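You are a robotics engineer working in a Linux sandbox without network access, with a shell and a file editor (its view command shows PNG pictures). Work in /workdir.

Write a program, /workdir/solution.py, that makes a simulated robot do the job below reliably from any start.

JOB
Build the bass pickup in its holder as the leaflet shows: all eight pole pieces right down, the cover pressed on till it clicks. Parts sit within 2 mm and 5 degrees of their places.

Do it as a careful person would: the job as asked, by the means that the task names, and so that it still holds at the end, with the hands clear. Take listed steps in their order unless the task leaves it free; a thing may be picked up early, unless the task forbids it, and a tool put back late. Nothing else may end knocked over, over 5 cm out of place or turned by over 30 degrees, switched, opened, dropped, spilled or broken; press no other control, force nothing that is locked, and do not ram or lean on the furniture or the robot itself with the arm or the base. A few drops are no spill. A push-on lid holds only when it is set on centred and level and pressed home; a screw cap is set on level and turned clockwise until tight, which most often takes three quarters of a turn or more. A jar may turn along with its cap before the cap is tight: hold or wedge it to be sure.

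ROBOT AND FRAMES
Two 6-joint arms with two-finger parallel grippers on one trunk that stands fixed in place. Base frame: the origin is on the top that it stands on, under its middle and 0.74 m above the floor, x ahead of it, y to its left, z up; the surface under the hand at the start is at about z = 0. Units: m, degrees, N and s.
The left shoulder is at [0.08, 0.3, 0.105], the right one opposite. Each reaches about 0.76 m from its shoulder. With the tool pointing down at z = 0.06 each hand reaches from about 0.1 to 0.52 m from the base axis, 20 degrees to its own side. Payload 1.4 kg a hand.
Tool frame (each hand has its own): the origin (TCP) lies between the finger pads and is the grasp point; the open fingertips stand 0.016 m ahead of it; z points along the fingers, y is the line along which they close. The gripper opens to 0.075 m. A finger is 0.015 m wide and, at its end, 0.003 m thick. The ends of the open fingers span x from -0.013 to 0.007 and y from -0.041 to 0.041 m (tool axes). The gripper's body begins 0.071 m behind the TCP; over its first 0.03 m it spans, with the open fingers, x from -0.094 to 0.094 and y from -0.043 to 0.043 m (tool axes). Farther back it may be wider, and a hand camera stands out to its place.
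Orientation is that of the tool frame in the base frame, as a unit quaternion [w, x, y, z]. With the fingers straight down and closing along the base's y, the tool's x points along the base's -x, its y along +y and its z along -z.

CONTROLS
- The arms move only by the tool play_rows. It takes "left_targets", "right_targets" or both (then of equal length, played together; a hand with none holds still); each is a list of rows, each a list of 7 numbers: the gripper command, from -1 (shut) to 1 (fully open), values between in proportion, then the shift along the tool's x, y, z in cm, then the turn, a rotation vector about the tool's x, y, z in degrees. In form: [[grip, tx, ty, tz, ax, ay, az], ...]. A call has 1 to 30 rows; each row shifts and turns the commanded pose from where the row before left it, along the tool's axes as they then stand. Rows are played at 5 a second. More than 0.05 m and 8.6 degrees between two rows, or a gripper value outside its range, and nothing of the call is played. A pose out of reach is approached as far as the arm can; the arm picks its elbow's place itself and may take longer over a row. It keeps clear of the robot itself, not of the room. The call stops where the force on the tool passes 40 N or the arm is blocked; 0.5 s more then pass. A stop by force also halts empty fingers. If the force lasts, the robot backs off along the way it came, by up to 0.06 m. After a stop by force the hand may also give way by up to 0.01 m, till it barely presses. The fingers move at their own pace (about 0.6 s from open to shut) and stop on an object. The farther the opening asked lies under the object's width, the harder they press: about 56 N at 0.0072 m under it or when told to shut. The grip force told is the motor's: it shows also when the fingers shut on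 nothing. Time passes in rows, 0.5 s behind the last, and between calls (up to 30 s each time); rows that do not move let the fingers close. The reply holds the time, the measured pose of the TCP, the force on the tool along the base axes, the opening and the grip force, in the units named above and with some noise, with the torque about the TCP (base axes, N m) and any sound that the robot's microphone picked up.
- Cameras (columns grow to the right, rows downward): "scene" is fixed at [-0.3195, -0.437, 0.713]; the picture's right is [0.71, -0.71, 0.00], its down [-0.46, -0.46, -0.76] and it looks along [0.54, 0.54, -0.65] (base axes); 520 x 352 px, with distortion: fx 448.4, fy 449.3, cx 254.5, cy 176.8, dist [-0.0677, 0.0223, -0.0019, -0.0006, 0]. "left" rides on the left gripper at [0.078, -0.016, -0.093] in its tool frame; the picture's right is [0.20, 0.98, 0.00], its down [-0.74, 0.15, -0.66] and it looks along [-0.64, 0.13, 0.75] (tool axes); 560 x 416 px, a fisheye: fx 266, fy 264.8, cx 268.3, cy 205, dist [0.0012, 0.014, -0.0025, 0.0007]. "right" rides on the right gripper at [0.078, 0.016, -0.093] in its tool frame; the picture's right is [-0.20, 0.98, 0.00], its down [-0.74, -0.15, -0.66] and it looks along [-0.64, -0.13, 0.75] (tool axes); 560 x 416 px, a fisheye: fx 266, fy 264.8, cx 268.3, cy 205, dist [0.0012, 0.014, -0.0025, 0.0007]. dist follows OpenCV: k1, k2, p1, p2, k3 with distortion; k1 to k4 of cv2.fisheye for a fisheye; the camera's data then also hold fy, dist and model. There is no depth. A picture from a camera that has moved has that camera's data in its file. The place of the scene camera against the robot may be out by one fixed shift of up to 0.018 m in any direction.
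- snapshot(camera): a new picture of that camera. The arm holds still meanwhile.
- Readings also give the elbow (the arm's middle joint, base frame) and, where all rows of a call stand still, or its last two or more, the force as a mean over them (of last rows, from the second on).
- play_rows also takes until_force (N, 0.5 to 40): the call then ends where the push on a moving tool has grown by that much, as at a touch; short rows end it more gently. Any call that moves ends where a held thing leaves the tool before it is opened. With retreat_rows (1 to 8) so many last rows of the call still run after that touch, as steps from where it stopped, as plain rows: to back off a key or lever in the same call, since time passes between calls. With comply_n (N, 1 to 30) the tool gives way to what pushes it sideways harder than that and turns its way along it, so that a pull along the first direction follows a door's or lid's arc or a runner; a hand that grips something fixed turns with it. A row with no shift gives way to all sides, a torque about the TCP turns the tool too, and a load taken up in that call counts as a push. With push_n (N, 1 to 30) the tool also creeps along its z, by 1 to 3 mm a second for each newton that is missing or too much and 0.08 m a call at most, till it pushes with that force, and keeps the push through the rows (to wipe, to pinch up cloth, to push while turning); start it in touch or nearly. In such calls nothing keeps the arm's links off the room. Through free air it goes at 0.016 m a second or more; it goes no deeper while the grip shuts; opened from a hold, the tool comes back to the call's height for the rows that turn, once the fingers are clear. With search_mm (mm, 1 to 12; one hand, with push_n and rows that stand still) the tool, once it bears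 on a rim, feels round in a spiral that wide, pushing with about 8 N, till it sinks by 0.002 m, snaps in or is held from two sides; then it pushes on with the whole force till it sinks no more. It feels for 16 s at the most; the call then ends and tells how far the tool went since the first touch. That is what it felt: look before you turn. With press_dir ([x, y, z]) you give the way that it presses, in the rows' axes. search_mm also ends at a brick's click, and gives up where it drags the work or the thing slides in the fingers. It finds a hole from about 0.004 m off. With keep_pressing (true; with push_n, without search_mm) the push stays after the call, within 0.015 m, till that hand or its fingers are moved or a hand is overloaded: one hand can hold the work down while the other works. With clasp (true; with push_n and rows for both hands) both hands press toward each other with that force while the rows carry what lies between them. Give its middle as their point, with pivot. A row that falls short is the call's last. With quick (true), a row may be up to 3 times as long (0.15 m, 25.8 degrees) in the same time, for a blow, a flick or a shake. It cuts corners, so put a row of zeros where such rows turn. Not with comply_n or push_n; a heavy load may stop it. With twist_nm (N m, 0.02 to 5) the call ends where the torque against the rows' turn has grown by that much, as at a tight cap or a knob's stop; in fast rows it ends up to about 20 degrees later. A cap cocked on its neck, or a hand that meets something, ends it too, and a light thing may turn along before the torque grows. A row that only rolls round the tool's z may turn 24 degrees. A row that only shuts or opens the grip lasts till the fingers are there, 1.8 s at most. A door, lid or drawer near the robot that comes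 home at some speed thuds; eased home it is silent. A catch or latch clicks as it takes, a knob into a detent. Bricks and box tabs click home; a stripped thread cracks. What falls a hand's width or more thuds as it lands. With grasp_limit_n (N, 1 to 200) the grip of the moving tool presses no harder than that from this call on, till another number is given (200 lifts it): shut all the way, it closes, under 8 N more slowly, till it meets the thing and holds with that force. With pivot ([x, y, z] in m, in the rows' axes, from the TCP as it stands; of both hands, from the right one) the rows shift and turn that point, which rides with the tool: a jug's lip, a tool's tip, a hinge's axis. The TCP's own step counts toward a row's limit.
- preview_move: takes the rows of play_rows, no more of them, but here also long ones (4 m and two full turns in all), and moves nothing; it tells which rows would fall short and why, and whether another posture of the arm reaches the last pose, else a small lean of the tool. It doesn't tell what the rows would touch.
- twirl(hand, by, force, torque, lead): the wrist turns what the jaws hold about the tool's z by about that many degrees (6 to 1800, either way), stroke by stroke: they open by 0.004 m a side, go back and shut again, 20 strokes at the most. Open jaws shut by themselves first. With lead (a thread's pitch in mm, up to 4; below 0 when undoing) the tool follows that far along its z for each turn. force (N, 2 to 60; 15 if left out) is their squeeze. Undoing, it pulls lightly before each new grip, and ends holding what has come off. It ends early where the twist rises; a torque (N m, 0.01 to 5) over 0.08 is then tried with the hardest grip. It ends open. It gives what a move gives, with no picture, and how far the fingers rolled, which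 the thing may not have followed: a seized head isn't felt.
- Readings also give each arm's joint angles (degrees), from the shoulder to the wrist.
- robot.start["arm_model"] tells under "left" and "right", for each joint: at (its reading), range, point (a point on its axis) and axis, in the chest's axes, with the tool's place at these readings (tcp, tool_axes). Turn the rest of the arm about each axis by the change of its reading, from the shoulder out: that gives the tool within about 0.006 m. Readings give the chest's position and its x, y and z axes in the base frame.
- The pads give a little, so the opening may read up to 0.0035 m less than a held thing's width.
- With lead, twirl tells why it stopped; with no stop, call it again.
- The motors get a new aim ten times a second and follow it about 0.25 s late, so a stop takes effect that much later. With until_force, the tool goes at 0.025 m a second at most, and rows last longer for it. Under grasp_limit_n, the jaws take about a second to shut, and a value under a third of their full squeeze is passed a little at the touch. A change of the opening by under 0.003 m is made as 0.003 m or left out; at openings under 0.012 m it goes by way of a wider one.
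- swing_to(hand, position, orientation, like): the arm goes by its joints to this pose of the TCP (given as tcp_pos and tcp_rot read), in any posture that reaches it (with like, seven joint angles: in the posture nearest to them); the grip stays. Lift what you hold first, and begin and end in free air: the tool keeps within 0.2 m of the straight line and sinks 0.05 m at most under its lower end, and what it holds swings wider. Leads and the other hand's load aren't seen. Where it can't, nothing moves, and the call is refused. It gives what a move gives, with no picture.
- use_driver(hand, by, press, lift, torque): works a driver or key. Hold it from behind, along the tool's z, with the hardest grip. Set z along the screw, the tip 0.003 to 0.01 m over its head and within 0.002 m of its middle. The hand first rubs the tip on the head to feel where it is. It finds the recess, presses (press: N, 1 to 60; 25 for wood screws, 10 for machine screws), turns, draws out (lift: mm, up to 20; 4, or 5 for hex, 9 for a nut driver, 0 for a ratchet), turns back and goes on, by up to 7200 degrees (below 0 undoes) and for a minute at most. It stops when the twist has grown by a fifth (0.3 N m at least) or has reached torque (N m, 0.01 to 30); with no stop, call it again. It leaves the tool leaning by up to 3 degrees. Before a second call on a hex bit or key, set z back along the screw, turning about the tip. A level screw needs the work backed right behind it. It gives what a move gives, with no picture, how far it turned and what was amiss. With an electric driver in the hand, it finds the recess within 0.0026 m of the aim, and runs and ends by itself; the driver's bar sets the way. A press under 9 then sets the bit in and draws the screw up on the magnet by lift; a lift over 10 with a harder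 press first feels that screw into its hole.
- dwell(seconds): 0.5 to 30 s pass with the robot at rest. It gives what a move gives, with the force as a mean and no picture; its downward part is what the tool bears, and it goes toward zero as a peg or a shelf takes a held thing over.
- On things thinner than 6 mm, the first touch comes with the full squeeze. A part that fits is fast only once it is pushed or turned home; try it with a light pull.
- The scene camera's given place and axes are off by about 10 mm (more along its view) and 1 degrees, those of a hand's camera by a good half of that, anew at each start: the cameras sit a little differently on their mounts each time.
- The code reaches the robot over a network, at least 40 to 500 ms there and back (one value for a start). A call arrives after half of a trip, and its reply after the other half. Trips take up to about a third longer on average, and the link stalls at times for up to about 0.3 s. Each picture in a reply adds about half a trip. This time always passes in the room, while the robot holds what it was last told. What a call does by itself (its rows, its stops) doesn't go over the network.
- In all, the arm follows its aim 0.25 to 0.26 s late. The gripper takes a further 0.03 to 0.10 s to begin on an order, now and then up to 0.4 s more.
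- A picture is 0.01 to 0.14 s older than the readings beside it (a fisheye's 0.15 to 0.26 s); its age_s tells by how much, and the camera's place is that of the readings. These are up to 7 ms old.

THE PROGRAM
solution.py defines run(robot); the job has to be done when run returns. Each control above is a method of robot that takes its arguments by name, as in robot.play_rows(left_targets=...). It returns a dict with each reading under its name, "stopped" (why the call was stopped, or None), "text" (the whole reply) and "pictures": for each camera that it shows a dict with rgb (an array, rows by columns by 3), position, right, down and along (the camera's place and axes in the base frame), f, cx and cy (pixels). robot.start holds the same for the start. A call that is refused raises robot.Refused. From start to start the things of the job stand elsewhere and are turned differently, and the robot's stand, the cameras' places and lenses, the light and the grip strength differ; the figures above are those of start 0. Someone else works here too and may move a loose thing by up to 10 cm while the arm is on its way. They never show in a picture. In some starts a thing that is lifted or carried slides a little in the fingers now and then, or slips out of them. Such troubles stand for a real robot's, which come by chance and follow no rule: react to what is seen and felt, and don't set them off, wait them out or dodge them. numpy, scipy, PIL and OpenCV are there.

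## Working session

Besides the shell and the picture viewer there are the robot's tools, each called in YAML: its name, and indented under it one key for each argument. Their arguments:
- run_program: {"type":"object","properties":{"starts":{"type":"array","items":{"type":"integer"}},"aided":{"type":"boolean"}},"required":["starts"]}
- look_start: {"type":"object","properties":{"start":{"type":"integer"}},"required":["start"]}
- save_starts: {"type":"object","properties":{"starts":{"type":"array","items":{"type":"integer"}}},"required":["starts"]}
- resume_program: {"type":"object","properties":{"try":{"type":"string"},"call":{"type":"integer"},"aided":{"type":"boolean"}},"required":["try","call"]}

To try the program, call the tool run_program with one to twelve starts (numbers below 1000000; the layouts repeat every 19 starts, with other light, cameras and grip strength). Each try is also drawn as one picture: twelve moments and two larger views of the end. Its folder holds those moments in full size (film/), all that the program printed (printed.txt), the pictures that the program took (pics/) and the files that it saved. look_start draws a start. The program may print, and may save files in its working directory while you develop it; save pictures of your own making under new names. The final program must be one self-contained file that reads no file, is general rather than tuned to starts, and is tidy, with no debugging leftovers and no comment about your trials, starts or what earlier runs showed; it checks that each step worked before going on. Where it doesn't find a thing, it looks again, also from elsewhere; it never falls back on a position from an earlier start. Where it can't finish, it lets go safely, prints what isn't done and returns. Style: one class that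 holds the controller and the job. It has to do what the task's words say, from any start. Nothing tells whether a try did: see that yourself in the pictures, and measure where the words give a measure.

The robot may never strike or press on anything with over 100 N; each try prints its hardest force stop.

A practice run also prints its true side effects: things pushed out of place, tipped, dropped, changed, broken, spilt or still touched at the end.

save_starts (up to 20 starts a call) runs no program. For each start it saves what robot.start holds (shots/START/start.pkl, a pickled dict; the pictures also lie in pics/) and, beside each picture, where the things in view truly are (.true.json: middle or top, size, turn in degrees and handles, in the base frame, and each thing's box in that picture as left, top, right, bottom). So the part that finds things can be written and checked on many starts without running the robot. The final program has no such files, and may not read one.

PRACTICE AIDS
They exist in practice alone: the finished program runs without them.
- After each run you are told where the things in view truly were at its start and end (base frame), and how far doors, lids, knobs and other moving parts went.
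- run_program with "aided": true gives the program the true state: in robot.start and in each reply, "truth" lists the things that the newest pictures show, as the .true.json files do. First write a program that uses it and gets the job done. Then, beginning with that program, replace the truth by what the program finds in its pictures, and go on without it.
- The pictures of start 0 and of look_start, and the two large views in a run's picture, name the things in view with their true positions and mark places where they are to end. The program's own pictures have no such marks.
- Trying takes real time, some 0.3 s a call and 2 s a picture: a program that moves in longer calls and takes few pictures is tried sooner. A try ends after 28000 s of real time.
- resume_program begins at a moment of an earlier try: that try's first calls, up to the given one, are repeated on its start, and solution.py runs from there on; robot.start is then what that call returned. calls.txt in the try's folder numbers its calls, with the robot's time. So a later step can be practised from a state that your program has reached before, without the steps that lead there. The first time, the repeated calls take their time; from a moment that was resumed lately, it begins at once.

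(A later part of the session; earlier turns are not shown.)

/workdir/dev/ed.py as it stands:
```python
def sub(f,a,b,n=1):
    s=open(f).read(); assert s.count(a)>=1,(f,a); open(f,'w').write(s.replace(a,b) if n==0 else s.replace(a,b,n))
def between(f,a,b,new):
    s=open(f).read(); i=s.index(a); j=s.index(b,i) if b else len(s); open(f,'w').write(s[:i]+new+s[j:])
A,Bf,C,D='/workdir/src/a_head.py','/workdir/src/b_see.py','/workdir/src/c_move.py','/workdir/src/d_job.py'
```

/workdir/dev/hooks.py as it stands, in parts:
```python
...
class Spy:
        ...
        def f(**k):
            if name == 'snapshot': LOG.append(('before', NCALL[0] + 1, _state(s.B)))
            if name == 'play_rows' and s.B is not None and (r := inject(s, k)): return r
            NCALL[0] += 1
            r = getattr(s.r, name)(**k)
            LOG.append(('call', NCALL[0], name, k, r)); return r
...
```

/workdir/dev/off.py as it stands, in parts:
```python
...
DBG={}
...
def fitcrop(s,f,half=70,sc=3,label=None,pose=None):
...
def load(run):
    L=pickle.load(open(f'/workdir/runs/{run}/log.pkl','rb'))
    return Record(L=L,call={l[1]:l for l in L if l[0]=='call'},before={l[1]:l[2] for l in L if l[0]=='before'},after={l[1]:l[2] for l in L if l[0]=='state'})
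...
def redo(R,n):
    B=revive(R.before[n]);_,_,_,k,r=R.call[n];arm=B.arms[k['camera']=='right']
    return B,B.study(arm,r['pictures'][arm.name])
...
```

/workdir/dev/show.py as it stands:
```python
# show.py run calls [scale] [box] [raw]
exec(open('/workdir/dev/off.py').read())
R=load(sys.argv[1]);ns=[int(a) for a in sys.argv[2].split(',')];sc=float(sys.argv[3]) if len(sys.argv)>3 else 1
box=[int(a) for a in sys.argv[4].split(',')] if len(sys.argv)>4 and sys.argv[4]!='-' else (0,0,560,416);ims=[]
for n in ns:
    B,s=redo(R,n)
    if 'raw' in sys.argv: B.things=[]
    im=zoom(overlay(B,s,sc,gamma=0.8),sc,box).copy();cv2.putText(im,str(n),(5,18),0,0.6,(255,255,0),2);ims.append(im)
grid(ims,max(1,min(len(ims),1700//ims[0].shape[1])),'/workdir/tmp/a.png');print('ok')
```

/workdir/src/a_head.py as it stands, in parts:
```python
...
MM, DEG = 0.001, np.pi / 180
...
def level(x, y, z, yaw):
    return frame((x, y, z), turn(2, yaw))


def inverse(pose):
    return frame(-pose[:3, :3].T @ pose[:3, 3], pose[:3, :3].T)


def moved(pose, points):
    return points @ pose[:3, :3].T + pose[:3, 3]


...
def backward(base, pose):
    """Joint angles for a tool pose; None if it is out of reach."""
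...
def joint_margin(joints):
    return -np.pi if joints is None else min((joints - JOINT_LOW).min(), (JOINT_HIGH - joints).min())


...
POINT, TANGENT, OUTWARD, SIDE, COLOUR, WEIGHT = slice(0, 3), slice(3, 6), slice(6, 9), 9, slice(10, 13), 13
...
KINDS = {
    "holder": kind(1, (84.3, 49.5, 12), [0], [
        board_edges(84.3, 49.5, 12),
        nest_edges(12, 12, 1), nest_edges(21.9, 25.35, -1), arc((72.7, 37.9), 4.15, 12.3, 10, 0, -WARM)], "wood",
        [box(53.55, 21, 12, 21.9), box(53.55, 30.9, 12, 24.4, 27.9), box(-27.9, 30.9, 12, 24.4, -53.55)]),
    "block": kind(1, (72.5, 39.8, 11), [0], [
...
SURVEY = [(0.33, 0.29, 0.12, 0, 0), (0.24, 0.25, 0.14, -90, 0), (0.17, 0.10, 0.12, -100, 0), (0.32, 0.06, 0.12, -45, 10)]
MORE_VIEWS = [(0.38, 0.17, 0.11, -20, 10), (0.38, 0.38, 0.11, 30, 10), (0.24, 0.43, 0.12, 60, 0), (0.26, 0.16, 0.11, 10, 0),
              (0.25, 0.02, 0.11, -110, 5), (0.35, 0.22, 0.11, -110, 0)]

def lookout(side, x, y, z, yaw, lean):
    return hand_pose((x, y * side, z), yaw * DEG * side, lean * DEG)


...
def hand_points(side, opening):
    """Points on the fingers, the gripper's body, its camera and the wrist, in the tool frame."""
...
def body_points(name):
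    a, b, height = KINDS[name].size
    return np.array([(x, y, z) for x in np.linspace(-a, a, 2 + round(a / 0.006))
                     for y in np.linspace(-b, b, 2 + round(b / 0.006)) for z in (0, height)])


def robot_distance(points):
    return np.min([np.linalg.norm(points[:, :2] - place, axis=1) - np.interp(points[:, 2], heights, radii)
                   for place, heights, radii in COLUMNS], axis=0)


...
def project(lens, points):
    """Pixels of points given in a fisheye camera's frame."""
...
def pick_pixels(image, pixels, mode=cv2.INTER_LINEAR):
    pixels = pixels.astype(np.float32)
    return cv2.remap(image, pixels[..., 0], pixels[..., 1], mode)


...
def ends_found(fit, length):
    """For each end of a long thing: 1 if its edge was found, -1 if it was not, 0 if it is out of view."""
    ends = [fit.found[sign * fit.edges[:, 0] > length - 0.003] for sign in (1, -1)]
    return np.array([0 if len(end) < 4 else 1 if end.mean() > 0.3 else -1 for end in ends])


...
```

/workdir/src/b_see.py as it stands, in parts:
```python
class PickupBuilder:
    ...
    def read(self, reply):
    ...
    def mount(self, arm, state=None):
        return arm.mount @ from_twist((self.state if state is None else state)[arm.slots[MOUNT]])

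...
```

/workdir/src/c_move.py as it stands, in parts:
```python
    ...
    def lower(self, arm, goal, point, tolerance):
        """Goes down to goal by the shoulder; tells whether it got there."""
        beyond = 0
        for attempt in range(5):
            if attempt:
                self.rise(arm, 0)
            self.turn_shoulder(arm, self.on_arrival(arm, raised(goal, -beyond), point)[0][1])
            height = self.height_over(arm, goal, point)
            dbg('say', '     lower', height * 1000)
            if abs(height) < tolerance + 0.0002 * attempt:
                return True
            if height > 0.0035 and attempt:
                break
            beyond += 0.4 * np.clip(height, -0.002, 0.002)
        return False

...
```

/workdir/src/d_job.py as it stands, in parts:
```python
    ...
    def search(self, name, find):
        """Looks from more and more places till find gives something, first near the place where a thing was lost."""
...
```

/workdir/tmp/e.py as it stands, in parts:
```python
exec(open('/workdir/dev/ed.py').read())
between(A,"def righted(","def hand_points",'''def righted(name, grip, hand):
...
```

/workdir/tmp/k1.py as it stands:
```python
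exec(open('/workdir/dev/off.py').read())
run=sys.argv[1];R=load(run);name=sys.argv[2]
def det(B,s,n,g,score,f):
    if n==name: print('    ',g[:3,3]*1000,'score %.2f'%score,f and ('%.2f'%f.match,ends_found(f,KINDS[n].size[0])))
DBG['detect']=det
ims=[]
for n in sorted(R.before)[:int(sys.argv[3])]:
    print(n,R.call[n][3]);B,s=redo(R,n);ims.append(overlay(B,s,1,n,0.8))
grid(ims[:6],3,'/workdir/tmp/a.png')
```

View /workdir/tmp/a.png

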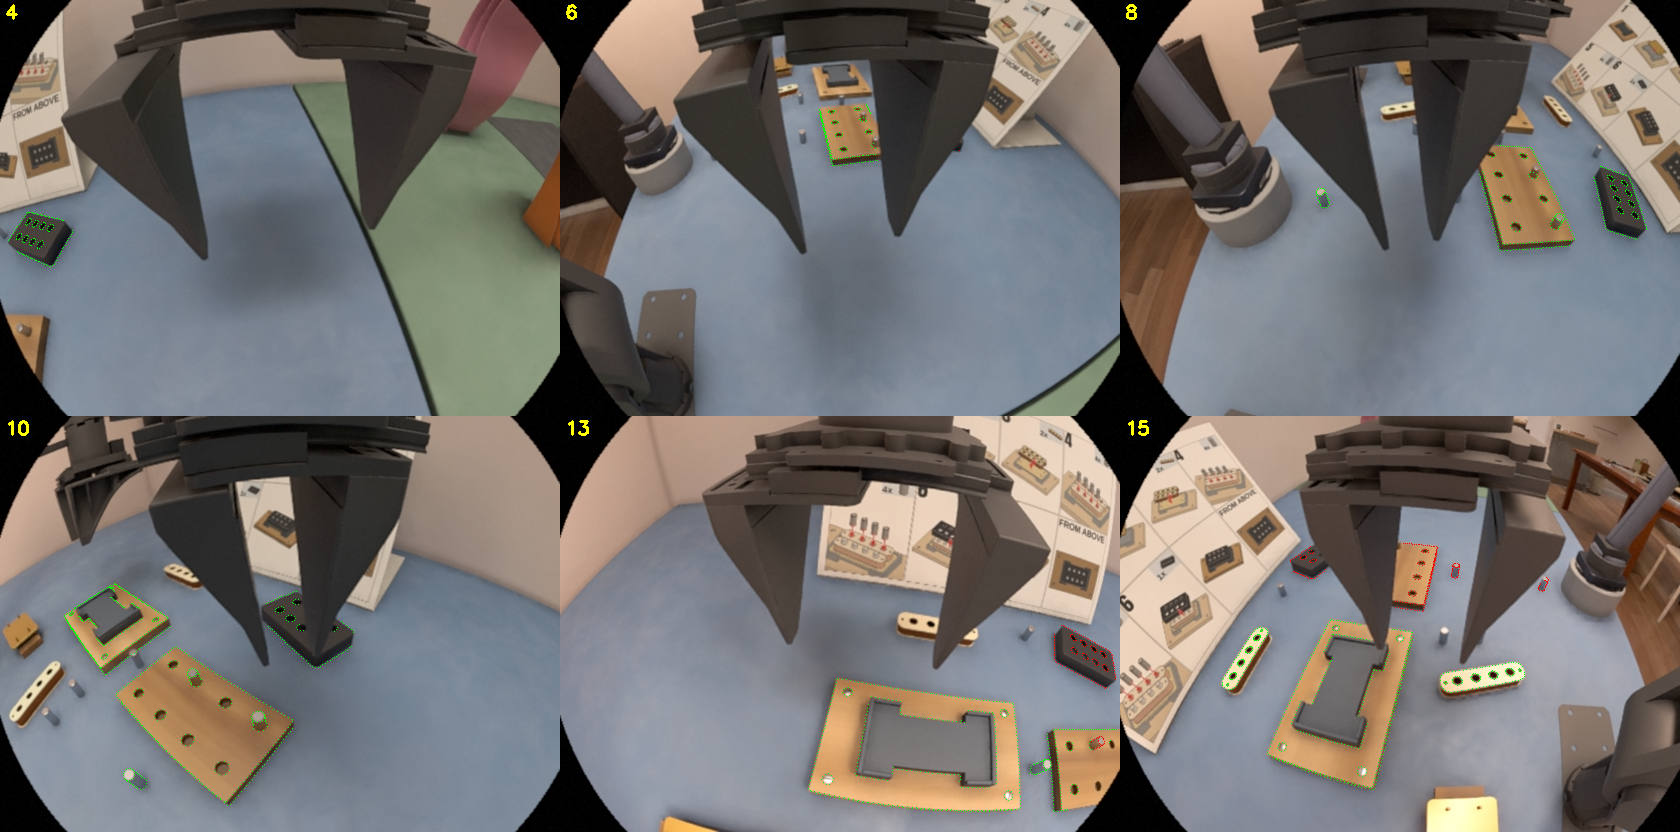

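```bash
cd /workdir; python3 - <<'E'
import json,glob
for st in range(19):
    try:
        d=json.load(open(glob.glob(f'shots/{st}/pics/*scene*.true.json')[0]))
    except Exception as e: print(st,e); continue
    items=d if isinstance(d,list) else d.get('things',d)
    out=[]
    for t in items:
        n=t['name']
        if 'pole' in n and 'block' not in n: continue
        c=t.get('centre') or t.get('middle') or t.get('top')
        out.append('%s(%d,%d)'%(n.split()[-1][:5],c[0]*1000,c[1]*1000))
    print(st,' '.join(out))
E
grep -n "=== fill plate\|survey" runs/029_start79/log.txt runs/0*_start3/log.txt runs/0*_start22/log.txt runs/0*_start60/log.txt | cut -c1-220
```

```text
0 basep(235,295) coil(364,169) coil(108,126) cover(361,-147) rest(235,295) block(229,-147) leafl(515,-21)
1 basep(191,207) coil(397,42) coil(392,258) cover(415,-157) leafl(605,152) block(263,-123) rest(191,207)
2 basep(197,218) coil(400,178) coil(416,16) cover(418,-189) block(297,-180) rest(197,218) leafl(599,-60)
3 basep(184,355) coil(443,218) coil(181,186) cover(440,1) leafl(606,161) rest(184,355) block(297,20)
4 basep(222,286) coil(237,459) coil(427,184) cover(409,-41) leafl(602,234) rest(222,286) block(296,-102)
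5 basep(299,353) coil(152,275) coil(422,183) cover(441,-77) rest(299,353) block(290,-84) leafl(602,16)
6 basep(198,212) coil(152,52) coil(401,152) cover(420,-142) block(292,-205) rest(198,212) leafl(605,27)
7 basep(265,252) coil(196,29) coil(396,247) cover(409,-133) rest(265,252) block(297,-180) leafl(603,69)
8 basep(399,248) coil(217,107) coil(267,224) cover(415,-167) rest(399,248) block(297,-130) leafl(589,-15)
9 basep(276,207) coil(381,234) coil(206,66) cover(428,-70) block(300,-221) rest(276,207) leafl(580,76)
10 basep(267,195) coil(343,135) coil(209,3) cover(405,-229) block(297,-230) rest(267,195) leafl(553,-164)
11 basep(268,247) coil(359,210) coil(432,284) cover(402,-167) rest(268,247) block(297,-130) leafl(606,53)
12 basep(265,239) coil(387,205) coil(170,153) cover(430,-131) rest(265,239) leafl(566,157) block(296,-132)
13 basep(358,236) coil(422,103) coil(150,153) cover(436,-162) rest(358,236) block(297,-180) leafl(596,42)
14 basep(242,353) coil(401,230) cover(464,-73) leafl(591,232) rest(242,353) block(278,-83)
15 basep(198,173) coil(410,-73) coil(423,55) cover(396,-224) block(297,-180) rest(198,173) leafl(624,-35)
16 basep(228,225) coil(178,88) coil(363,173) cover(409,-123) block(297,-180) rest(228,225) leafl(593,37)
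17 basep(319,360) coil(411,143) coil(447,209) cover(444,0) rest(319,360) leafl(618,158) block(273,-91)
18 basep(166,64) coil(425,-12) coil(391,101) cover(428,-256) block(297,-280) leafl(599,-140)
runs/029_start79/log.txt:9: 19 survey ['cover', 'block', 'pole', 'holder', 'coil', 'coil', 'pole', 'pole', 'pole', 'pole', 'pole', 'pole', 'pole']
runs/029_start79/log.txt:16: 31 === fill plate left lean 0.000 cost 1.711 [0.18 0.36 0.02] [0.31 0.22 0.02]
runs/020_start3/log.txt:9: 19 survey ['cover', 'block', 'pole', 'pole', 'holder', 'pole', 'pole', 'pole', 'coil', 'coil', 'pole', 'pole', 'pole']
runs/020_start3/log.txt:16: 31 === fill plate left lean 0.000 cost 1.705 [0.18 0.36 0.02] [0.31 0.22 0.02]
runs/028_start3/log.txt:9: 19 survey ['cover', 'block', 'pole', 'pole', 'holder', 'pole', 'pole', 'pole', 'coil', 'coil', 'pole', 'pole', 'pole']
runs/030_start3/log.txt:9: 19 survey ['cover', 'block', 'pole', 'pole', 'holder', 'pole', 'pole', 'pole', 'coil', 'coil', 'pole', 'pole', 'pole']
runs/022_start22/log.txt:9: 19 survey ['cover', 'block', 'pole', 'holder', 'coil', 'pole', 'pole', 'pole', 'pole', 'coil', 'pole', 'pole', 'pole']
runs/022_start22/log.txt:16: 31 === fill plate left lean 0.000 cost 1.704 [0.18 0.36 0.02] [0.31 0.23 0.02]
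runs/024_start60/log.txt:9: 19 survey ['cover', 'block', 'pole', 'pole', 'holder', 'coil', 'pole', 'pole', 'pole', 'coil', 'pole', 'pole', 'pole']
runs/024_start60/log.txt:16: 31 === fill plate left lean 0.000 cost 1.719 [0.18 0.36 0.02] [0.31 0.22 0.02]
```

```bash
cd /workdir; sed -n 9,32p runs/030_start3/log.txt | cut -c1-150; sed -n 9,17p runs/029_start79/log.txt | cut -c1-150; python3 dev/show.py 030_start3 32,34,36,38,40,42 1.0 -
```

```text
 19 survey ['cover', 'block', 'pole', 'pole', 'holder', 'pole', 'pole', 'pole', 'coil', 'coil', 'pole', 'pole', 'pole']
 19 CHECKPOINT
 21    look left  
 24    look right  
 27    look left  
 29    look left  
 31    look left  
 33    look left  
 35    look left  
 37    look left  
 39    look left  
 41    look left  
 43    look left  
 46    look right  
 48    look right  
 50    look right  
 52    look right  
 54    look right  
 56    look right  
 58    look right  
 60    look right  
 62    look right  
 62 GIVE UP no plate was found within reach
 63 real 193.104 cpu 14.710 pics 28
 19 survey ['cover', 'block', 'pole', 'holder', 'coil', 'coil', 'pole', 'pole', 'pole', 'pole', 'pole', 'pole', 'pole']
 19 CHECKPOINT
 21    look left  
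 24    look right  
 27    look left  
 29    look left  
 31    look left  
 31 === fill plate left lean 0.000 cost 1.711 [0.18 0.36 0.02] [0.31 0.22 0.02]
 33    look left  Traceback (most recent call last):
  File "/workdir/dev/show.py", line 6, in <module>
    B,s=redo(R,n)
        ~~~~^^^^^
  File "<string>", line 59, in redo
KeyError: 32
```

```bash
cd /workdir; python3 dev/show.py 030_start3 31,33,35,37,39,41 1.0 -; python3 tmp/k1.py 030_start3 plate 20 2>&1 | awk '/camera/{p=($1>=31)} p' | head -60; python3 dev/show.py 030_start3 31,33,35,37,39,41 1.0 -
```

```text
ok
31 {'camera': 'left'}
     [183.14 353.34  18.  ] score 1.76 ('0.97', array([ 1, -1]))
     [280.64  68.34  18.  ] score 1.18 None
     [515.64   0.84  18.  ] score 1.17 ('0.65', array([0, 1]))
     [183.14 378.34   0.  ] score 1.63 ('0.59', array([ 1, -1]))
     [293.14  63.34   0.  ] score 1.30 None
     [190.64 330.84   0.  ] score 1.23 ('0.27', array([-1, -1]))
33 {'camera': 'left'}
     [303.64  12.93  18.  ] score 1.06 None
     [521.14 225.43  18.  ] score 1.06 ('0.50', array([-1, -1]))
     [521.14   2.93  18.  ] score 1.05 ('0.43', array([-1, -1]))
     [538.64 230.43   0.  ] score 1.13 ('0.20', array([-1,  0]))
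     [311.14  42.93   0.  ] score 1.03 None
     [308.64 -12.07   0.  ] score 1.02 None
35 {'camera': 'left'}
     [530.82  -6.03  18.  ] score 0.99 ('0.36', array([-1, -1]))
     [523.32 213.97  18.  ] score 0.97 ('0.27', array([-1, -1]))
     [525.82 126.47  18.  ] score 0.91 ('0.13', array([-1, -1]))
     [308.32 283.97   0.  ] score 1.02 None
     [535.82 208.97   0.  ] score 0.98 ('0.29', array([-1, -1]))
     [165.82 328.97   0.  ] score 0.95 ('0.23', array([-1, -1]))
37 {'camera': 'left'}
     [308.08 287.86  18.  ] score 1.08 None
     [420.58 217.86  18.  ] score 0.90 ('0.43', array([-1, -1]))
     [313.08 282.86   0.  ] score 1.17 None
     [440.58 212.86   0.  ] score 1.02 None
39 {'camera': 'left'}
     [303.39  60.33  18.  ] score 1.06 None
     [308.39 290.33  18.  ] score 1.02 None
     [313.39 287.83   0.  ] score 1.15 None
     [305.89  57.83   0.  ] score 1.07 None
     [313.39 155.33   0.  ] score 0.91 None
41 {'camera': 'left'}
     [517.75 221.    18.  ] score 0.94 ('0.21', array([-1, -1]))
     [537.75 216.     0.  ] score 1.03 ('0.14', array([-1, -1]))
43 {'camera': 'left'}
     [183.58 361.07  18.  ] score 1.16 None
     [181.08 366.07   0.  ] score 1.24 None
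46 {'camera': 'right'}
     [308.01 142.74  18.  ] score 1.49 ('0.42', array([ 1, -1]))
     [285.51  -7.26  18.  ] score 1.12 None
     [283.01  52.74  18.  ] score 1.08 None
     [313.01 167.74   0.  ] score 1.60 None
     [300.51 -22.26   0.  ] score 1.20 None
     [290.51  72.74   0.  ] score 1.20 None
ok
```

View /workdir/tmp/a.png

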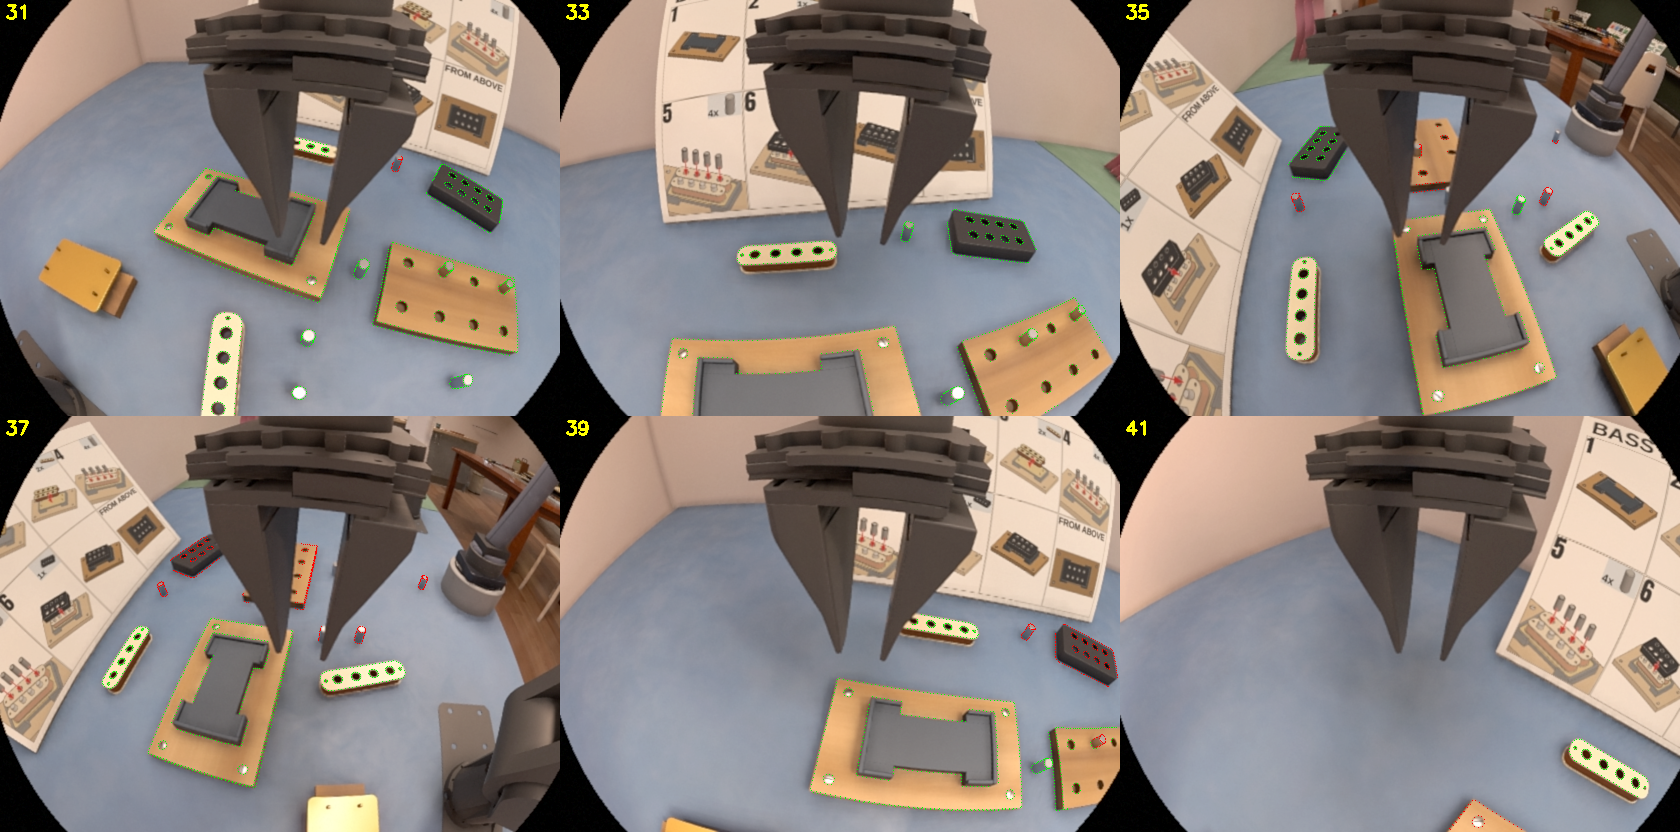

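```bash
cd /workdir; cat > tmp/k2.py <<'E'
exec(open('/workdir/dev/off.py').read())
R=load('030_start3');got=[]
def det(B,s,n,g,score,f):
    if n=='plate' and f and f.match>0.9: got.append((s,f))
DBG['detect']=det
B,s=redo(R,31);s,f=got[0]
for sign in (1,-1):
    m=sign*f.edges[:,0]>KINDS['plate'].size[0]-0.003
    print(sign,f.found[m].round(1),f.edges[m,WEIGHT])
cv2.imwrite('tmp/a.png',fitcrop(s,f,70,6)[:,:,::-1])
# coverage
arm=B.arms[0];lens=s.lens
def cover(view,side,name,clear):
    cam=lookout(side,*view)@B.mount(arm if side>0 else B.arms[1])
    xs=np.arange(0.1,0.49,0.02);ys=np.arange(-0.5,0.51,0.02);out=np.zeros((len(xs),len(ys)))
    for i,x in enumerate(xs):
        for j,y in enumerate(ys):
            ok=0
            for yaw in (0,0.8,1.57,2.3):
                P=moved(inverse(cam)@level(x,y,0.01,yaw),body_points(name)[::2])
                px=project(lens,P)
                vis=pick_pixels(clear,px[None],cv2.INTER_NEAREST)[0]>0
                ok+= vis.mean()>0.93 and np.linalg.norm(P.mean(0))<0.33
            out[i,j]=ok/4
    return out
clears={1:s.clear,-1:redo(R,24)[1].clear}
def total(views,name): return sum(cover(v,sd,name,clears[sd]) for v in views for sd in (1,-1))
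def pr(t):
    for i in range(len(t))[::-1]: print('%.2f'%(0.1+0.02*i),''.join('%d'%min(9,int(v+.3)) for v in t[i,::-1]))
pr(total(SURVEY+MORE_VIEWS,'plate'))
pickle.dump((lens,clears,[B.mount(a) for a in B.arms]),open('tmp/cov.pkl','wb'))
E
python3 tmp/k2.py
```

```text
1 [1. 1. 1. 0. 1. 1. 1. 1. 1. 1. 1. 1. 1. 1. 1. 1. 1. 1.] [1. 1. 1. 1. 1. 1. 1. 1. 1. 1. 1. 1. 1. 1. 1. 1. 1. 1.]
-1 [0. 0. 0. 0. 0. 0. 0. 0. 0. 0. 1. 1. 0. 0. 0. 0. 0. 0. 0. 0. 0. 0. 0. 0. 0. 0. 0. 0. 0. 0. 0. 0. 0. 0. 0. 1.] [0.05 0.05 0.05 0.05 0.05 0.05 0.05 0.05 0.05 0.05 0.05 0.05 0.05 0.05 0.05 0.05 0.05 0.05 0.05 0.05 0.05 0.05 0.05 0.05 0.05 0.05 0.05 0.05 0.05 0.05 0.05 0.05 0.05 0.05 0.05 0.05]
0.48 000000122222343232222222332232223332243222232200000
0.46 000002234333443333323343442233333332243333332211100
0.44 001222334333553433333434444335433334443333332212211
0.42 012233344433444544464455555435533555432233433222221
0.40 223233344433345554555656665656554455432223432332222
0.38 133333344322345545555797667876554445443222323333332
0.36 233333334423444546767898878886665444443222223333332
0.34 223333323433333344567798999887764223333223332333322
0.32 222333223333333222356679999865542212333232232233222
0.30 222332232334433223344457888754333212333332233233222
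0.28 222332232234333213333345688633333111223322223223222
0.26 222322321233333223333345666433333222333311112322221
0.24 222222211133333223333343442332333222333321111221100
0.22 011211111133333323432232222222223222333321111211100
0.20 011111111123333323332221122222233122333311111211110
0.18 111111111123333222221211221112232122233311111111111
0.16 111111111123332222311211222111123222223211100011111
0.14 111111011113222221221222222222223222222100000011111
0.12 111110000001222111222222222222222222222100000011111
0.10 111110000001111111212332222233122111221100000011111
```

View /workdir/tmp/a.png

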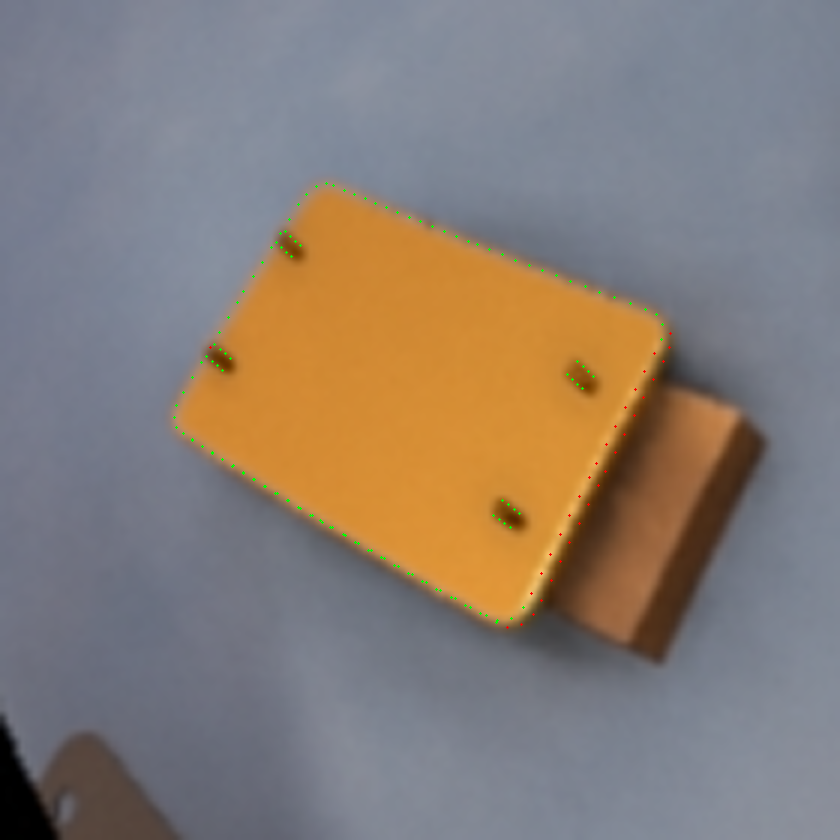

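```bash
cd /workdir; cat > tmp/k3.py <<'E'
exec(open('/workdir/dev/off.py').read())
lens,clears,mounts=pickle.load(open('tmp/cov.pkl','rb'))
xs=np.arange(0.1,0.49,0.02);ys=np.arange(-0.5,0.51,0.02)
def cover(view,side,name):
    cam=lookout(side,*view)@mounts[side<0];out=np.zeros((len(xs),len(ys)))
    G=np.dstack([*np.meshgrid(xs,ys,indexing='ij'),np.full(out.shape,0.01)]).reshape(-1,3)
    for yaw in (0,0.8,1.57,2.3):
        P=moved(inverse(cam),G[:,None]+moved(level(0,0,0,yaw),body_points(name)[::2]))
        vis=pick_pixels(clears[side],project(lens,P),cv2.INTER_NEAREST)>0
        out+=((vis.mean(1)>0.93)&(np.linalg.norm(P.mean(1),axis=1)<(0.25 if name=='pole' else 0.33))).reshape(out.shape)/4
    return out
def total(views,name): return sum(cover(v,sd,name) for v in views for sd in (1,-1))
def pr(*ts):
    for i in range(len(xs))[::-1]: print('%.2f'%xs[i],*[''.join('%d'%min(9,int(v+.3)) for v in t[i,::-1]) for t in ts])
T={n:total(SURVEY+MORE_VIEWS,n) for n in ('plate','pole')}
X,Y=np.meshgrid(xs,ys,indexing='ij');W=(np.hypot(X-0.06,abs(Y)-0.3)>0.1)*(np.hypot(X,Y)>0.11)*(abs(Y)<0.47)*(X<0.47)
base=np.array([0.06,0.3,0.105]);new=[]
for it in range(2):
    best=[]
    for x in (0.18,0.22,0.26,0.3):
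        for y in (0.06,0.14,0.22,0.3,0.36,0.42,0.48):
            for yaw in range(-120,121,30):
                v=(x,y,0.12,yaw,0);P=lookout(1,*v);j=backward(base,P)
                if joint_margin(j)<6*DEG or robot_distance(moved(P,hand_points(1,0.02))).min()<0.025: continue
                C={n:total([v],n) for n in T}
                best.append((sum((W*(0.35**T[n]-0.35**(T[n]+C[n]))).sum() for n in T),v,C))
    best.sort(key=lambda b:-b[0]);print([(round(b[0],1),b[1]) for b in best[:5]])
    for n in T: T[n]=T[n]+best[0][2][n]
pr(T['plate'],T['pole'])
E
python3 tmp/k3.py
```

```text
[(np.float64(63.7), (0.18, 0.3, 0.12, -30, 0)), (np.float64(63.3), (0.18, 0.22, 0.12, -30, 0)), (np.float64(61.8), (0.3, 0.42, 0.12, 90, 0)), (np.float64(59.5), (0.18, 0.22, 0.12, 0, 0)), (np.float64(59.4), (0.22, 0.3, 0.12, 0, 0))]
[(np.float64(42.2), (0.3, 0.42, 0.12, 90, 0)), (np.float64(36.5), (0.26, 0.42, 0.12, 90, 0)), (np.float64(36.3), (0.3, 0.36, 0.12, 90, 0)), (np.float64(36.1), (0.18, 0.22, 0.12, 0, 0)), (np.float64(35.7), (0.3, 0.42, 0.12, 120, 0))]
0.48 111111122222343232222222332232223332243222232211111 000000000011111100000000000000000012112211111100000
0.46 111113334333443333323343442233333332243333332322211 000000111122211110000000000000000212333211122100000
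0.44 112333434333553433333434444335433334443333333323322 000011221122333221000000000001111222333321122222000
0.42 123344444433444544464455555435533555432233433333332 000122221123333222111110001122223222333322122221100
0.40 334344444433345554555656665656554455432223433443333 001222221133333222223211111333223333334332122222220
0.38 244444444322345545555797667876554445443222323444443 002222221243432333222332222333222344433232333222220
0.36 234444434423444546767898878886665444443222224554432 012222233343334432222334434333332344433334444432222
0.34 223455533433333344567798999887764223333223333555422 012223445433344443222345444344335454434444454433322
0.32 224555434333333222356679999865542212333232233455432 012233455453334443333445445544335444243343344443321
0.30 233454443334433223344457888754333212333332235455333 012334434433323344333456446544334243444332334443311
0.28 333554442234333213333345688633333111223322245445433 013334434433333443233366655444333443444432433443322
0.26 333544542233333223333345666433343222333311134544332 023334334433443333322444655343222333334534344343322
0.24 334444432133333224443343442332444322333321123443311 022333336532332122223355665633222233333423344443330
0.22 123433332233333334542232222223334333333321233433321 012334443434321122223344555333222223443444234443211
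0.20 233333333334334434443221122223344233433422233433331 011134332333331122223333443122122213344444223333211
0.18 333333333234444333332211221113343233344422333333332 011222332333332122212223333222211223333342223332211
0.16 223333333334443333422211222112234333334322322232222 011222211223322121122222222122211112333332223222211
0.14 222222223324333332332322222233334333333211111122222 002222211223222111122221211122221111133321112222221
0.12 222221111112333222333322222233333333332100011122222 001222211111221111222220011222221111113321111111110
0.10 122221111001122222323432222244233222321100011122222 000111100111211111111100000222221111111120001111100
```

```bash
cd /workdir; awk '$1>=55 && $1<=100' runs/030_start2/log.txt | cut -c1-200; grep -c "straight down" runs/030_*/log.txt; grep -h "straight down" runs/030_*/log.txt | cut -c1-120
```

```text
 55 pressed: depth [ 1.18 -1.08  7.91] force [-0.5 -0.5 10.9]
 59    look left +pla:0.76/3 +coi:0.78/1 [T-E [ 1.27  0.63 -0.05] tilt 0/0.3] 
 59 seated True [-0.13  0.34 -0.04]
 59 CHECKPOINT
 59 === fill coil left lean 10.000 cost 2.160 [0.41 0.02 0.  ] [0.32 0.02 0.03]
 61    look left +pla:0.97/3 +coi:1.00/3 [T-E [ 1.28  0.74 -0.08] tilt 0/0.4] 
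 62      settle 0 [ 0.17  1.94 -0.    0.04  0.04 -0.01] h 12.7
 63        nudge [0.   0.   0.   0.24 0.48 0.  ] err [ 0.02 -0.04 -0.02 -0.3  -0.05 -0.01]
 63      settle 1 [ 0.76 -1.06 -0.   -0.63 -0.11 -0.11] h 13.2
 64        nudge [ 0.    0.    0.   -0.33  0.    0.32] err [ 0.03  0.04 -0.02  0.35 -0.01 -0.01]
 64      settle 2 [-1.56  1.43 -0.   -0.12  0.44 -0.37] h 13.0
 65        nudge [ 0.    0.    0.    0.5   0.   -0.21] err [ 0.   -0.    0.02 -0.23 -0.   -0.09]
 65      settle 3 [ 1.07 -1.   -0.   -0.65 -0.15 -0.09] h 12.9
 66        nudge [ 0.    0.    0.   -0.33  0.    0.  ] err [ 0.02 -0.01 -0.   -0.24 -0.01  0.  ]
 66      settle 4 [ 0.86 -0.59 -0.   -0.59 -0.08 -0.07] h 13.0
 67      lower -2.552
 69      lower 5.558
 69 SETBACK the fingers did not get round the coil
 69 CHECKPOINT
 69 === fill coil right lean 15.000 cost 3.495 [0.41 0.02 0.  ] [0.32 0.02 0.03]
 74    look right +pla:0.97/7 coi:0.05/3 +coi:1.00/3 [T-E [ 1.33  0.8  -0.04] tilt 0/0.3] LOST ['coil']
 74 SETBACK the coil is gone
 74 CHECKPOINT
 78    look left +pla:1.00/4 +coi:1.00/0 [T-E [ 1.36  0.78 -0.02] tilt 0/0.3] 
 78 === fill coil left lean 5.000 cost 2.019 [ 0.4   0.09 -0.  ] [0.32 0.02 0.02]
 80    look left +pla:0.97/0 +coi:1.00/1 [T-E [1.39 0.79 0.02] tilt 0/0.4] 
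 81      settle 0 [ 1.74  1.09 -0.    0.05  0.05  0.33] h 11.4
 82        nudge [ 0.    0.    0.   -0.22  0.6   0.19] err [ 0.01  0.    0.03 -0.08 -0.11 -0.1 ]
 82      settle 1 [ 0.4  -0.65 -0.   -0.33  0.34 -0.11] h 11.7
 83      lower -1.794
 85      lower 3.759
 85 SETBACK the fingers did not get round the coil
 85 CHECKPOINT
 85 === fill coil left lean 5.000 cost 3.519 [0.4  0.09 0.  ] [0.32 0.02 0.02]
 87    look left +pla:0.97/0 +coi:1.00/1 [T-E [1.39 0.79 0.03] tilt 0/0.4] 
 88      settle 0 [ 0.56  0.1  -0.   -0.03 -0.02  0.04] h 10.5
 89      lower 2.063
 91      lower -1.899
 93      lower -1.364
 93 lowered, left -1.364
 94 in hand [ 2.55  1.71 22.55] [0.21 4.86 0.31] opening 0.022
 97    look left +pla:1.00/1 +coi:0.98/0 *coi:0.95/1 [T-E [1.44 0.8  0.06] tilt 0/0.4] [T-E [ 1.02 -0.37  1.83] tilt 12/11.4] 
 98      settle 0 [ 0.34  0.72 -0.    0.   -0.05  0.35] h 6.0
 99    look left +pla:0.77/1 +coi:0.99/1 *coi:0.99/0 [T-E [ 1.01 -0.07  2.94] tilt 12/11.2] 
 99      settle 0 [-0.19  1.   -0.    0.05  0.03  0.29] h 5.7
100        nudge [0.   0.   0.   0.14 0.22 0.29] err [ 0.02  0.05 -0.   -0.01 -0.09  0.1 ]
100      settle 1 [-0.41 -0.39 -0.   -0.34  0.11  0.08] h 5.6
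runs/030_start0/log.txt:1
runs/030_start11/log.txt:1
runs/030_start2/log.txt:1
runs/030_start3/log.txt:0
runs/030_start6/log.txt:2
runs/030_start8/log.txt:1
170 straight down [ 0.66  1.22  0.01  0.36 -0.23 -0.17] -0.580
216 straight down [-1.36  0.69 -0.   -0.22  0.2   0.15] 0.052
209 straight down [ 0.66 -0.21  0.   -0.06  0.05 -0.23] -1.136
 58 straight down [-0.35 -1.18  0.    0.18 -0.07  0.03] -0.570
261 straight down [ 0.73 -0.64  0.   -0.14 -0.15 -0.05] -0.114
184 straight down [ 0.39 -0.68 -0.    0.04 -0.19 -0.3 ] 0.750
```

```bash
cd /workdir; python3 - <<'E'
import glob,re,numpy as np
seqs=[]
for f in sorted(glob.glob('runs/02[479]_*/log.txt')+glob.glob('runs/030_*/log.txt')):
    cur=[];fill=''
    for l in open(f):
        if '=== fill' in l: fill=l.split('=== fill')[1].strip()
        m=re.search(r'  lower (-?[\d.]+)',l)
        if m: cur.append(float(m.group(1)))
        elif cur and 'look' not in l: seqs.append((f.split('/')[1],cur,fill));cur=[]
first=np.array([s[1][0] for s in seqs]);print(len(seqs),first.mean(),first.std())
for s in seqs:
    if len(s[1])>2 or abs(s[1][-1])>2: print(s[0],s[1],s[2][:60])
sec=np.array([s[1][:2] for s in seqs if len(s[1])>1]);print(len(sec),'first<0:',sec[sec[:,0]<0].mean(0),sec[sec[:,0]<0].std(0),'first>0',sec[sec[:,0]>0].mean(0),sec[sec[:,0]>0].std(0))
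E
```

```text
489 0.34239877300613497 2.0030048098751414
024_start53 [-2.106, 2.909, -0.065] coil left lean 5.000 cost 1.408 [ 0.42  0.05 -0.  ] [0.3  0.
024_start53 [2.492, -2.297, 0.364] coil right lean 10.000 cost 2.484 [ 0.41 -0.07  0.  ] [0.32 
024_start55 [-1.236, 2.485, 0.709] coil left lean 10.000 cost 1.799 [0.45 0.21 0.  ] [0.32 0.12
024_start55 [-3.236, 3.515] pole left lean 20.000 cost 3.528 [ 0.38 -0.08 -0.  ] [0.32 0
024_start55 [-1.795, 3.628] pole right lean 25.000 cost 4.732 [ 0.42 -0.12 -0.  ] [0.32 
024_start55 [-1.948, 2.765, 0.893] pole right lean 25.000 cost 4.852 [ 0.42 -0.12  0.  ] [0.32 
024_start60 [-3.161, 2.397, -2.764, 6.702] cover left lean 0.000 cost 4.746 [0.44 0.   0.  ] [0.31 0.23
024_start63 [3.129, -4.64, 1.508] pole right lean 10.000 cost 2.124 [ 0.44 -0.04 -0.  ] [0.32 
027_start65 [3.324, 2.05, -2.077] pole left lean 10.000 cost 4.135 [ 0.32 -0.08  0.  ] [0.32 0
027_start71 [2.798, -2.099, -2.046] pole left lean 10.000 cost 3.858 [ 0.3  -0.07  0.  ] [0.32 0
027_start72 [2.91, -2.283, 1.502, -2.597, 0.593] coil right lean 10.000 cost 2.419 [ 0.41 -0.07  0.  ] [0.32 
027_start74 [2.154, -3.518, 1.038] coil left lean 10.000 cost 1.785 [0.45 0.21 0.  ] [0.32 0.12
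027_start75 [1.794, 5.328] pole right lean -16.000 cost 5.750 [ 0.11 -0.22 -0.  ] [ 0.3
027_start75 [12.099, 9.456] pole right lean 5.000 cost 1.008 [ 0.2  -0.39 -0.  ] [ 0.3  
027_start75 [11.602, 10.229] pole right lean 5.000 cost 1.034 [ 0.15 -0.17 -0.  ] [ 0.3  
027_start75 [18.763, 16.252] pole right lean 5.000 cost 1.053 [ 0.42 -0.36 -0.  ] [ 0.3  
027_start75 [17.919, 17.764] pole right lean 5.000 cost 1.102 [ 0.42 -0.36 -0.  ] [ 0.3  
027_start75 [12.438, 12.215] pole right lean 5.000 cost 1.211 [ 0.15 -0.17 -0.  ] [ 0.3  
027_start75 [19.043, 16.62] pole right lean 5.000 cost 1.217 [ 0.42 -0.36 -0.  ] [ 0.3  
029_start79 [-2.047, 5.036] cover left lean 0.000 cost 4.733 [0.44 0.   0.  ] [0.31 0.22
029_start80 [1.963, -3.409, -0.657] pole left lean 5.000 cost 0.923 [0.23 0.01 0.  ] [0.3  0.15 
029_start84 [2.006, -3.68, 1.723] pole left lean 10.000 cost 1.688 [ 0.24 -0.04  0.  ] [0.3  0
029_start85 [1.802, -2.296, 1.943] cover right lean 10.000 cost 3.073 [ 0.44 -0.16 -0.  ] [0.31
030_start0 [-2.505, -3.083, -0.158] pole left lean 10.000 cost 1.850 [ 0.35 -0.03 -0.  ] [0.25 0
030_start2 [-2.552, 5.558] coil left lean 10.000 cost 2.160 [0.41 0.02 0.  ] [0.32 0.02
030_start2 [-1.794, 3.759] coil left lean 5.000 cost 2.019 [ 0.4   0.09 -0.  ] [0.32 0.
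030_start2 [2.063, -1.899, -1.364] coil left lean 5.000 cost 3.519 [0.4  0.09 0.  ] [0.32 0.02 
030_start8 [2.629, 2.439, 2.315, 2.264, 2.035] pole left lean 38.000 cost 4.137 [0.47 0.02 0.  ] None
76 first<0: [-1.90380952  1.7077619 ] [0.58193566 2.00957678] first>0 [3.54174545 1.13292727] [4.28520666 4.81505973]
```

```bash
cd /workdir; python3 - <<'E'
import glob,re,numpy as np
P=[]
for f in sorted(glob.glob('runs/02[479]_*/log.txt')+glob.glob('runs/030_*/log.txt')):
    cur=[]
    for l in open(f):
        m=re.search(r'  lower (-?[\d.]+)',l)
        if m: cur.append(float(m.group(1)))
        elif cur and 'look' not in l:
            if abs(cur[0])<5 and 'start75' not in f: P+=list(zip(cur,cur[1:]))
            cur=[]
P=np.array(P)
for m in (P[:,0]<0,P[:,0]>0): print(m.sum(),P[m].mean(0),P[m].std(0))
E
python3 - <<'E'
exec(open('/workdir/dev/ed.py').read())
sub(C,'''        beyond = 0
        for attempt in range(5):''','''        beyond, lowest = 0, np.inf
        for attempt in range(5):''')
sub(C,'''            if height > 0.0035 and attempt:
                break
            beyond += 0.4 * np.clip(height, -0.002, 0.002)''','''            lowest = min(lowest, height)
            if lowest > 0.0035 and attempt:
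                break
            beyond += 0.1 * np.clip(height, -0.003, 0.003)''')
sub(A,'''1 if end.mean() > 0.3 else -1''','''1 if end.mean() > 0.3 or fit.match > 0.92 else -1''')
sub(A,'''(0.25, 0.02, 0.11, -110, 5), (0.35, 0.22, 0.11, -110, 0)]''','''(0.25, 0.02, 0.11, -110, 5), (0.35, 0.22, 0.11, -110, 0), (0.19, 0.30, 0.12, -30, 0), (0.30, 0.42, 0.12, 90, 0)]''')
E
cat tmp/d5.py; ls tmp/*.pkl drops* 2>/dev/null; grep -n "FALLEN\|INJECTED" runs/030_*/log.txt | cut -c1-170
```

```text
33 [-2.25893939  1.42457576] [0.80836187 2.08411579]
56 [ 2.13951786 -0.46076786] [0.49574259 1.58122934]
exec(open('/workdir/dev/off.py').read())
drops=pickle.load(open('tmp/drops028.pkl','rb'));cache={};part=int(sys.argv[1]);mode=sys.argv[2]
if mode=='pos': drops=[d for d in drops if d[3] and not (d[1]=='coil' and d[3]['centre'][2]<0.008) and not (d[1]=='pole' and d[3]['tilt']<5)]
else: drops=[(d[0],'pole',d[2],None) for d in drops if d[1]=='coil' and d[3] and d[3]['centre'][2]<0.008]
def second(B,shots,name,P):
    num=den=0;steel=[];ps=[]
    for s in shots:
        pose=inverse(s.camera)@P@frame((0,0,-KINDS[name].size[2]/2))
        for scale in (1,0.5):
            e,share=B.visible_edges(s,name,pose)
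            if share<0.3: break
            f=fit_edges(s,pose,e,np.diag(spread(1.5,(5,5,0.1 if name=='pole' else 3))*scale)**2);pose=f.pose
        else:
            num+=f.match*share;den+=share;ps.append('%.2f'%f.match)
            if name=='pole':
                px=project(s.lens,moved(pose,np.mgrid[-3:3:3j,-3:3:3j,3:18:5j].reshape(3,-1).T*MM))[None];t=pick_pixels(s.tint,px);steel.append((colour_map(t,'steel')*(1-colour_map(t,'cream'))).mean())
    return num/max(den,1e-3),den,np.mean(steel) if steel else 0
for run,name,ns,u in drops[part::2]:
    R=cache.get(run) or load(run);cache={run:R};shots=[]
    for n in ns:
        B,s=redo(R,n);shots.append(s)
    place=revive(R.before[ns[0]]).last_place;done=[];out=''
    al=[v for r in R.call.values() if r[1] in ns for v in r[4]['truth'] if name[-4:] in v['name'] and 'block' not in v['name'] and 'rest' not in v['name']]
    for P,m in B.find_fallen(shots,name,place):
        if any(np.linalg.norm(P[:3,3]-q)<0.008 for q in done): continue
        done.append(P[:3,3]);v=min(al,key=lambda v:np.linalg.norm(P[:3,3]-v['centre']));ok=np.linalg.norm(P[:3,3]-v['centre'])<0.006
        out+=' %s%.0f/%.0f/%.1f/%.0f'%(('*',100*m,*np.multiply(second(B,shots,name,P),(100,1,100))) if ok else ('',100*m,*np.multiply(second(B,shots,name,P),(100,1,100))))
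        if len(done)>2: break
    print(run[4:],ns[0],name,out,flush=True)
tmp/ba.pkl
tmp/ba1.6.pkl
tmp/ba2.2.pkl
tmp/cov.pkl
tmp/drops028.pkl
tmp/fing.pkl
tmp/held_018_start2.pkl
tmp/held_020_start3.pkl
tmp/held_020_start4.pkl
tmp/held_020_start5.pkl
tmp/held_021_start19.pkl
tmp/held_021_start20.pkl
tmp/held_021_start25.pkl
tmp/held_021_start26.pkl
tmp/held_021_start27.pkl
tmp/held_021_start28.pkl
tmp/held_021_start29.pkl
tmp/held_021_start30.pkl
tmp/held_021_start31.pkl
tmp/held_021_start32.pkl
tmp/held_021_start33.pkl
tmp/held_021_start34.pkl
tmp/ims0.pkl
tmp/ims1.pkl
tmp/init.pkl
tmp/surveyed.pkl
tmp/surveyed0.pkl
tmp/surveyed1.pkl
tmp/sv.pkl
tmp/u1_0.pkl
tmp/u1_1.pkl
tmp/u2.pkl
tmp/w1.pkl
tmp/w2.pkl
runs/030_start0/log.txt:259:249 INJECTED cover
runs/030_start0/log.txt:268:260 FALLEN cover 0.516 [266.28  75.89  43.93] tilt 18 err [-0.72  1.89  1.93] true tilt 14
runs/030_start11/log.txt:161:165 INJECTED pole
runs/030_start11/log.txt:169:174 FALLEN pole 0.675 [377.03 -56.16   3.42] tilt 85 err [-0.97 -0.16 -1.58] true tilt 90
runs/030_start2/log.txt:186:184 INJECTED pole
runs/030_start2/log.txt:194:195 FALLEN pole 0.429 [295.03  38.74  43.44] tilt 77 err [-0.97  0.74 -0.56] true tilt 82
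runs/030_start2/log.txt:290:298 INJECTED cover
runs/030_start2/log.txt:298:309 FALLEN cover 0.712 [311.73  23.42  39.04] tilt 9 err [-1.27 -0.58 -1.96] true tilt 9
runs/030_start2/log.txt:308:320 INJECTED cover
runs/030_start2/log.txt:348:371 FALLEN cover 0.615 [311.71  23.84  39.11] tilt 9 err [-2.29 -0.16 -0.89] true tilt 7
runs/030_start6/log.txt:59: 62 INJECTED coil
runs/030_start6/log.txt:67: 72 FALLEN coil 0.758 [310.27  11.03  32.84] tilt 9 err [ 0.27  0.03 -0.16] true tilt 179
runs/030_start6/log.txt:99:103 INJECTED coil
runs/030_start6/log.txt:107:114 FALLEN coil 0.826 [300.41  25.99  32.87] tilt 3 err [0.41 0.99 0.87] true tilt 180
runs/030_start6/log.txt:185:193 INJECTED pole
runs/030_start6/log.txt:193:204 FALLEN pole 0.562 [305.39  33.96  48.77] tilt 3 err [ 0.39 -0.04 -1.23] true tilt 0
runs/030_start8/log.txt:17: 27 INJECTED plate
runs/030_start8/log.txt:240:243 INJECTED pole
runs/030_start8/log.txt:248:254 FALLEN pole 0.706 [461.95  29.09   3.57] tilt 84 err [-1.05  0.09 -1.43] true tilt 90
runs/030_start8/log.txt:293:311 INJECTED cover
```

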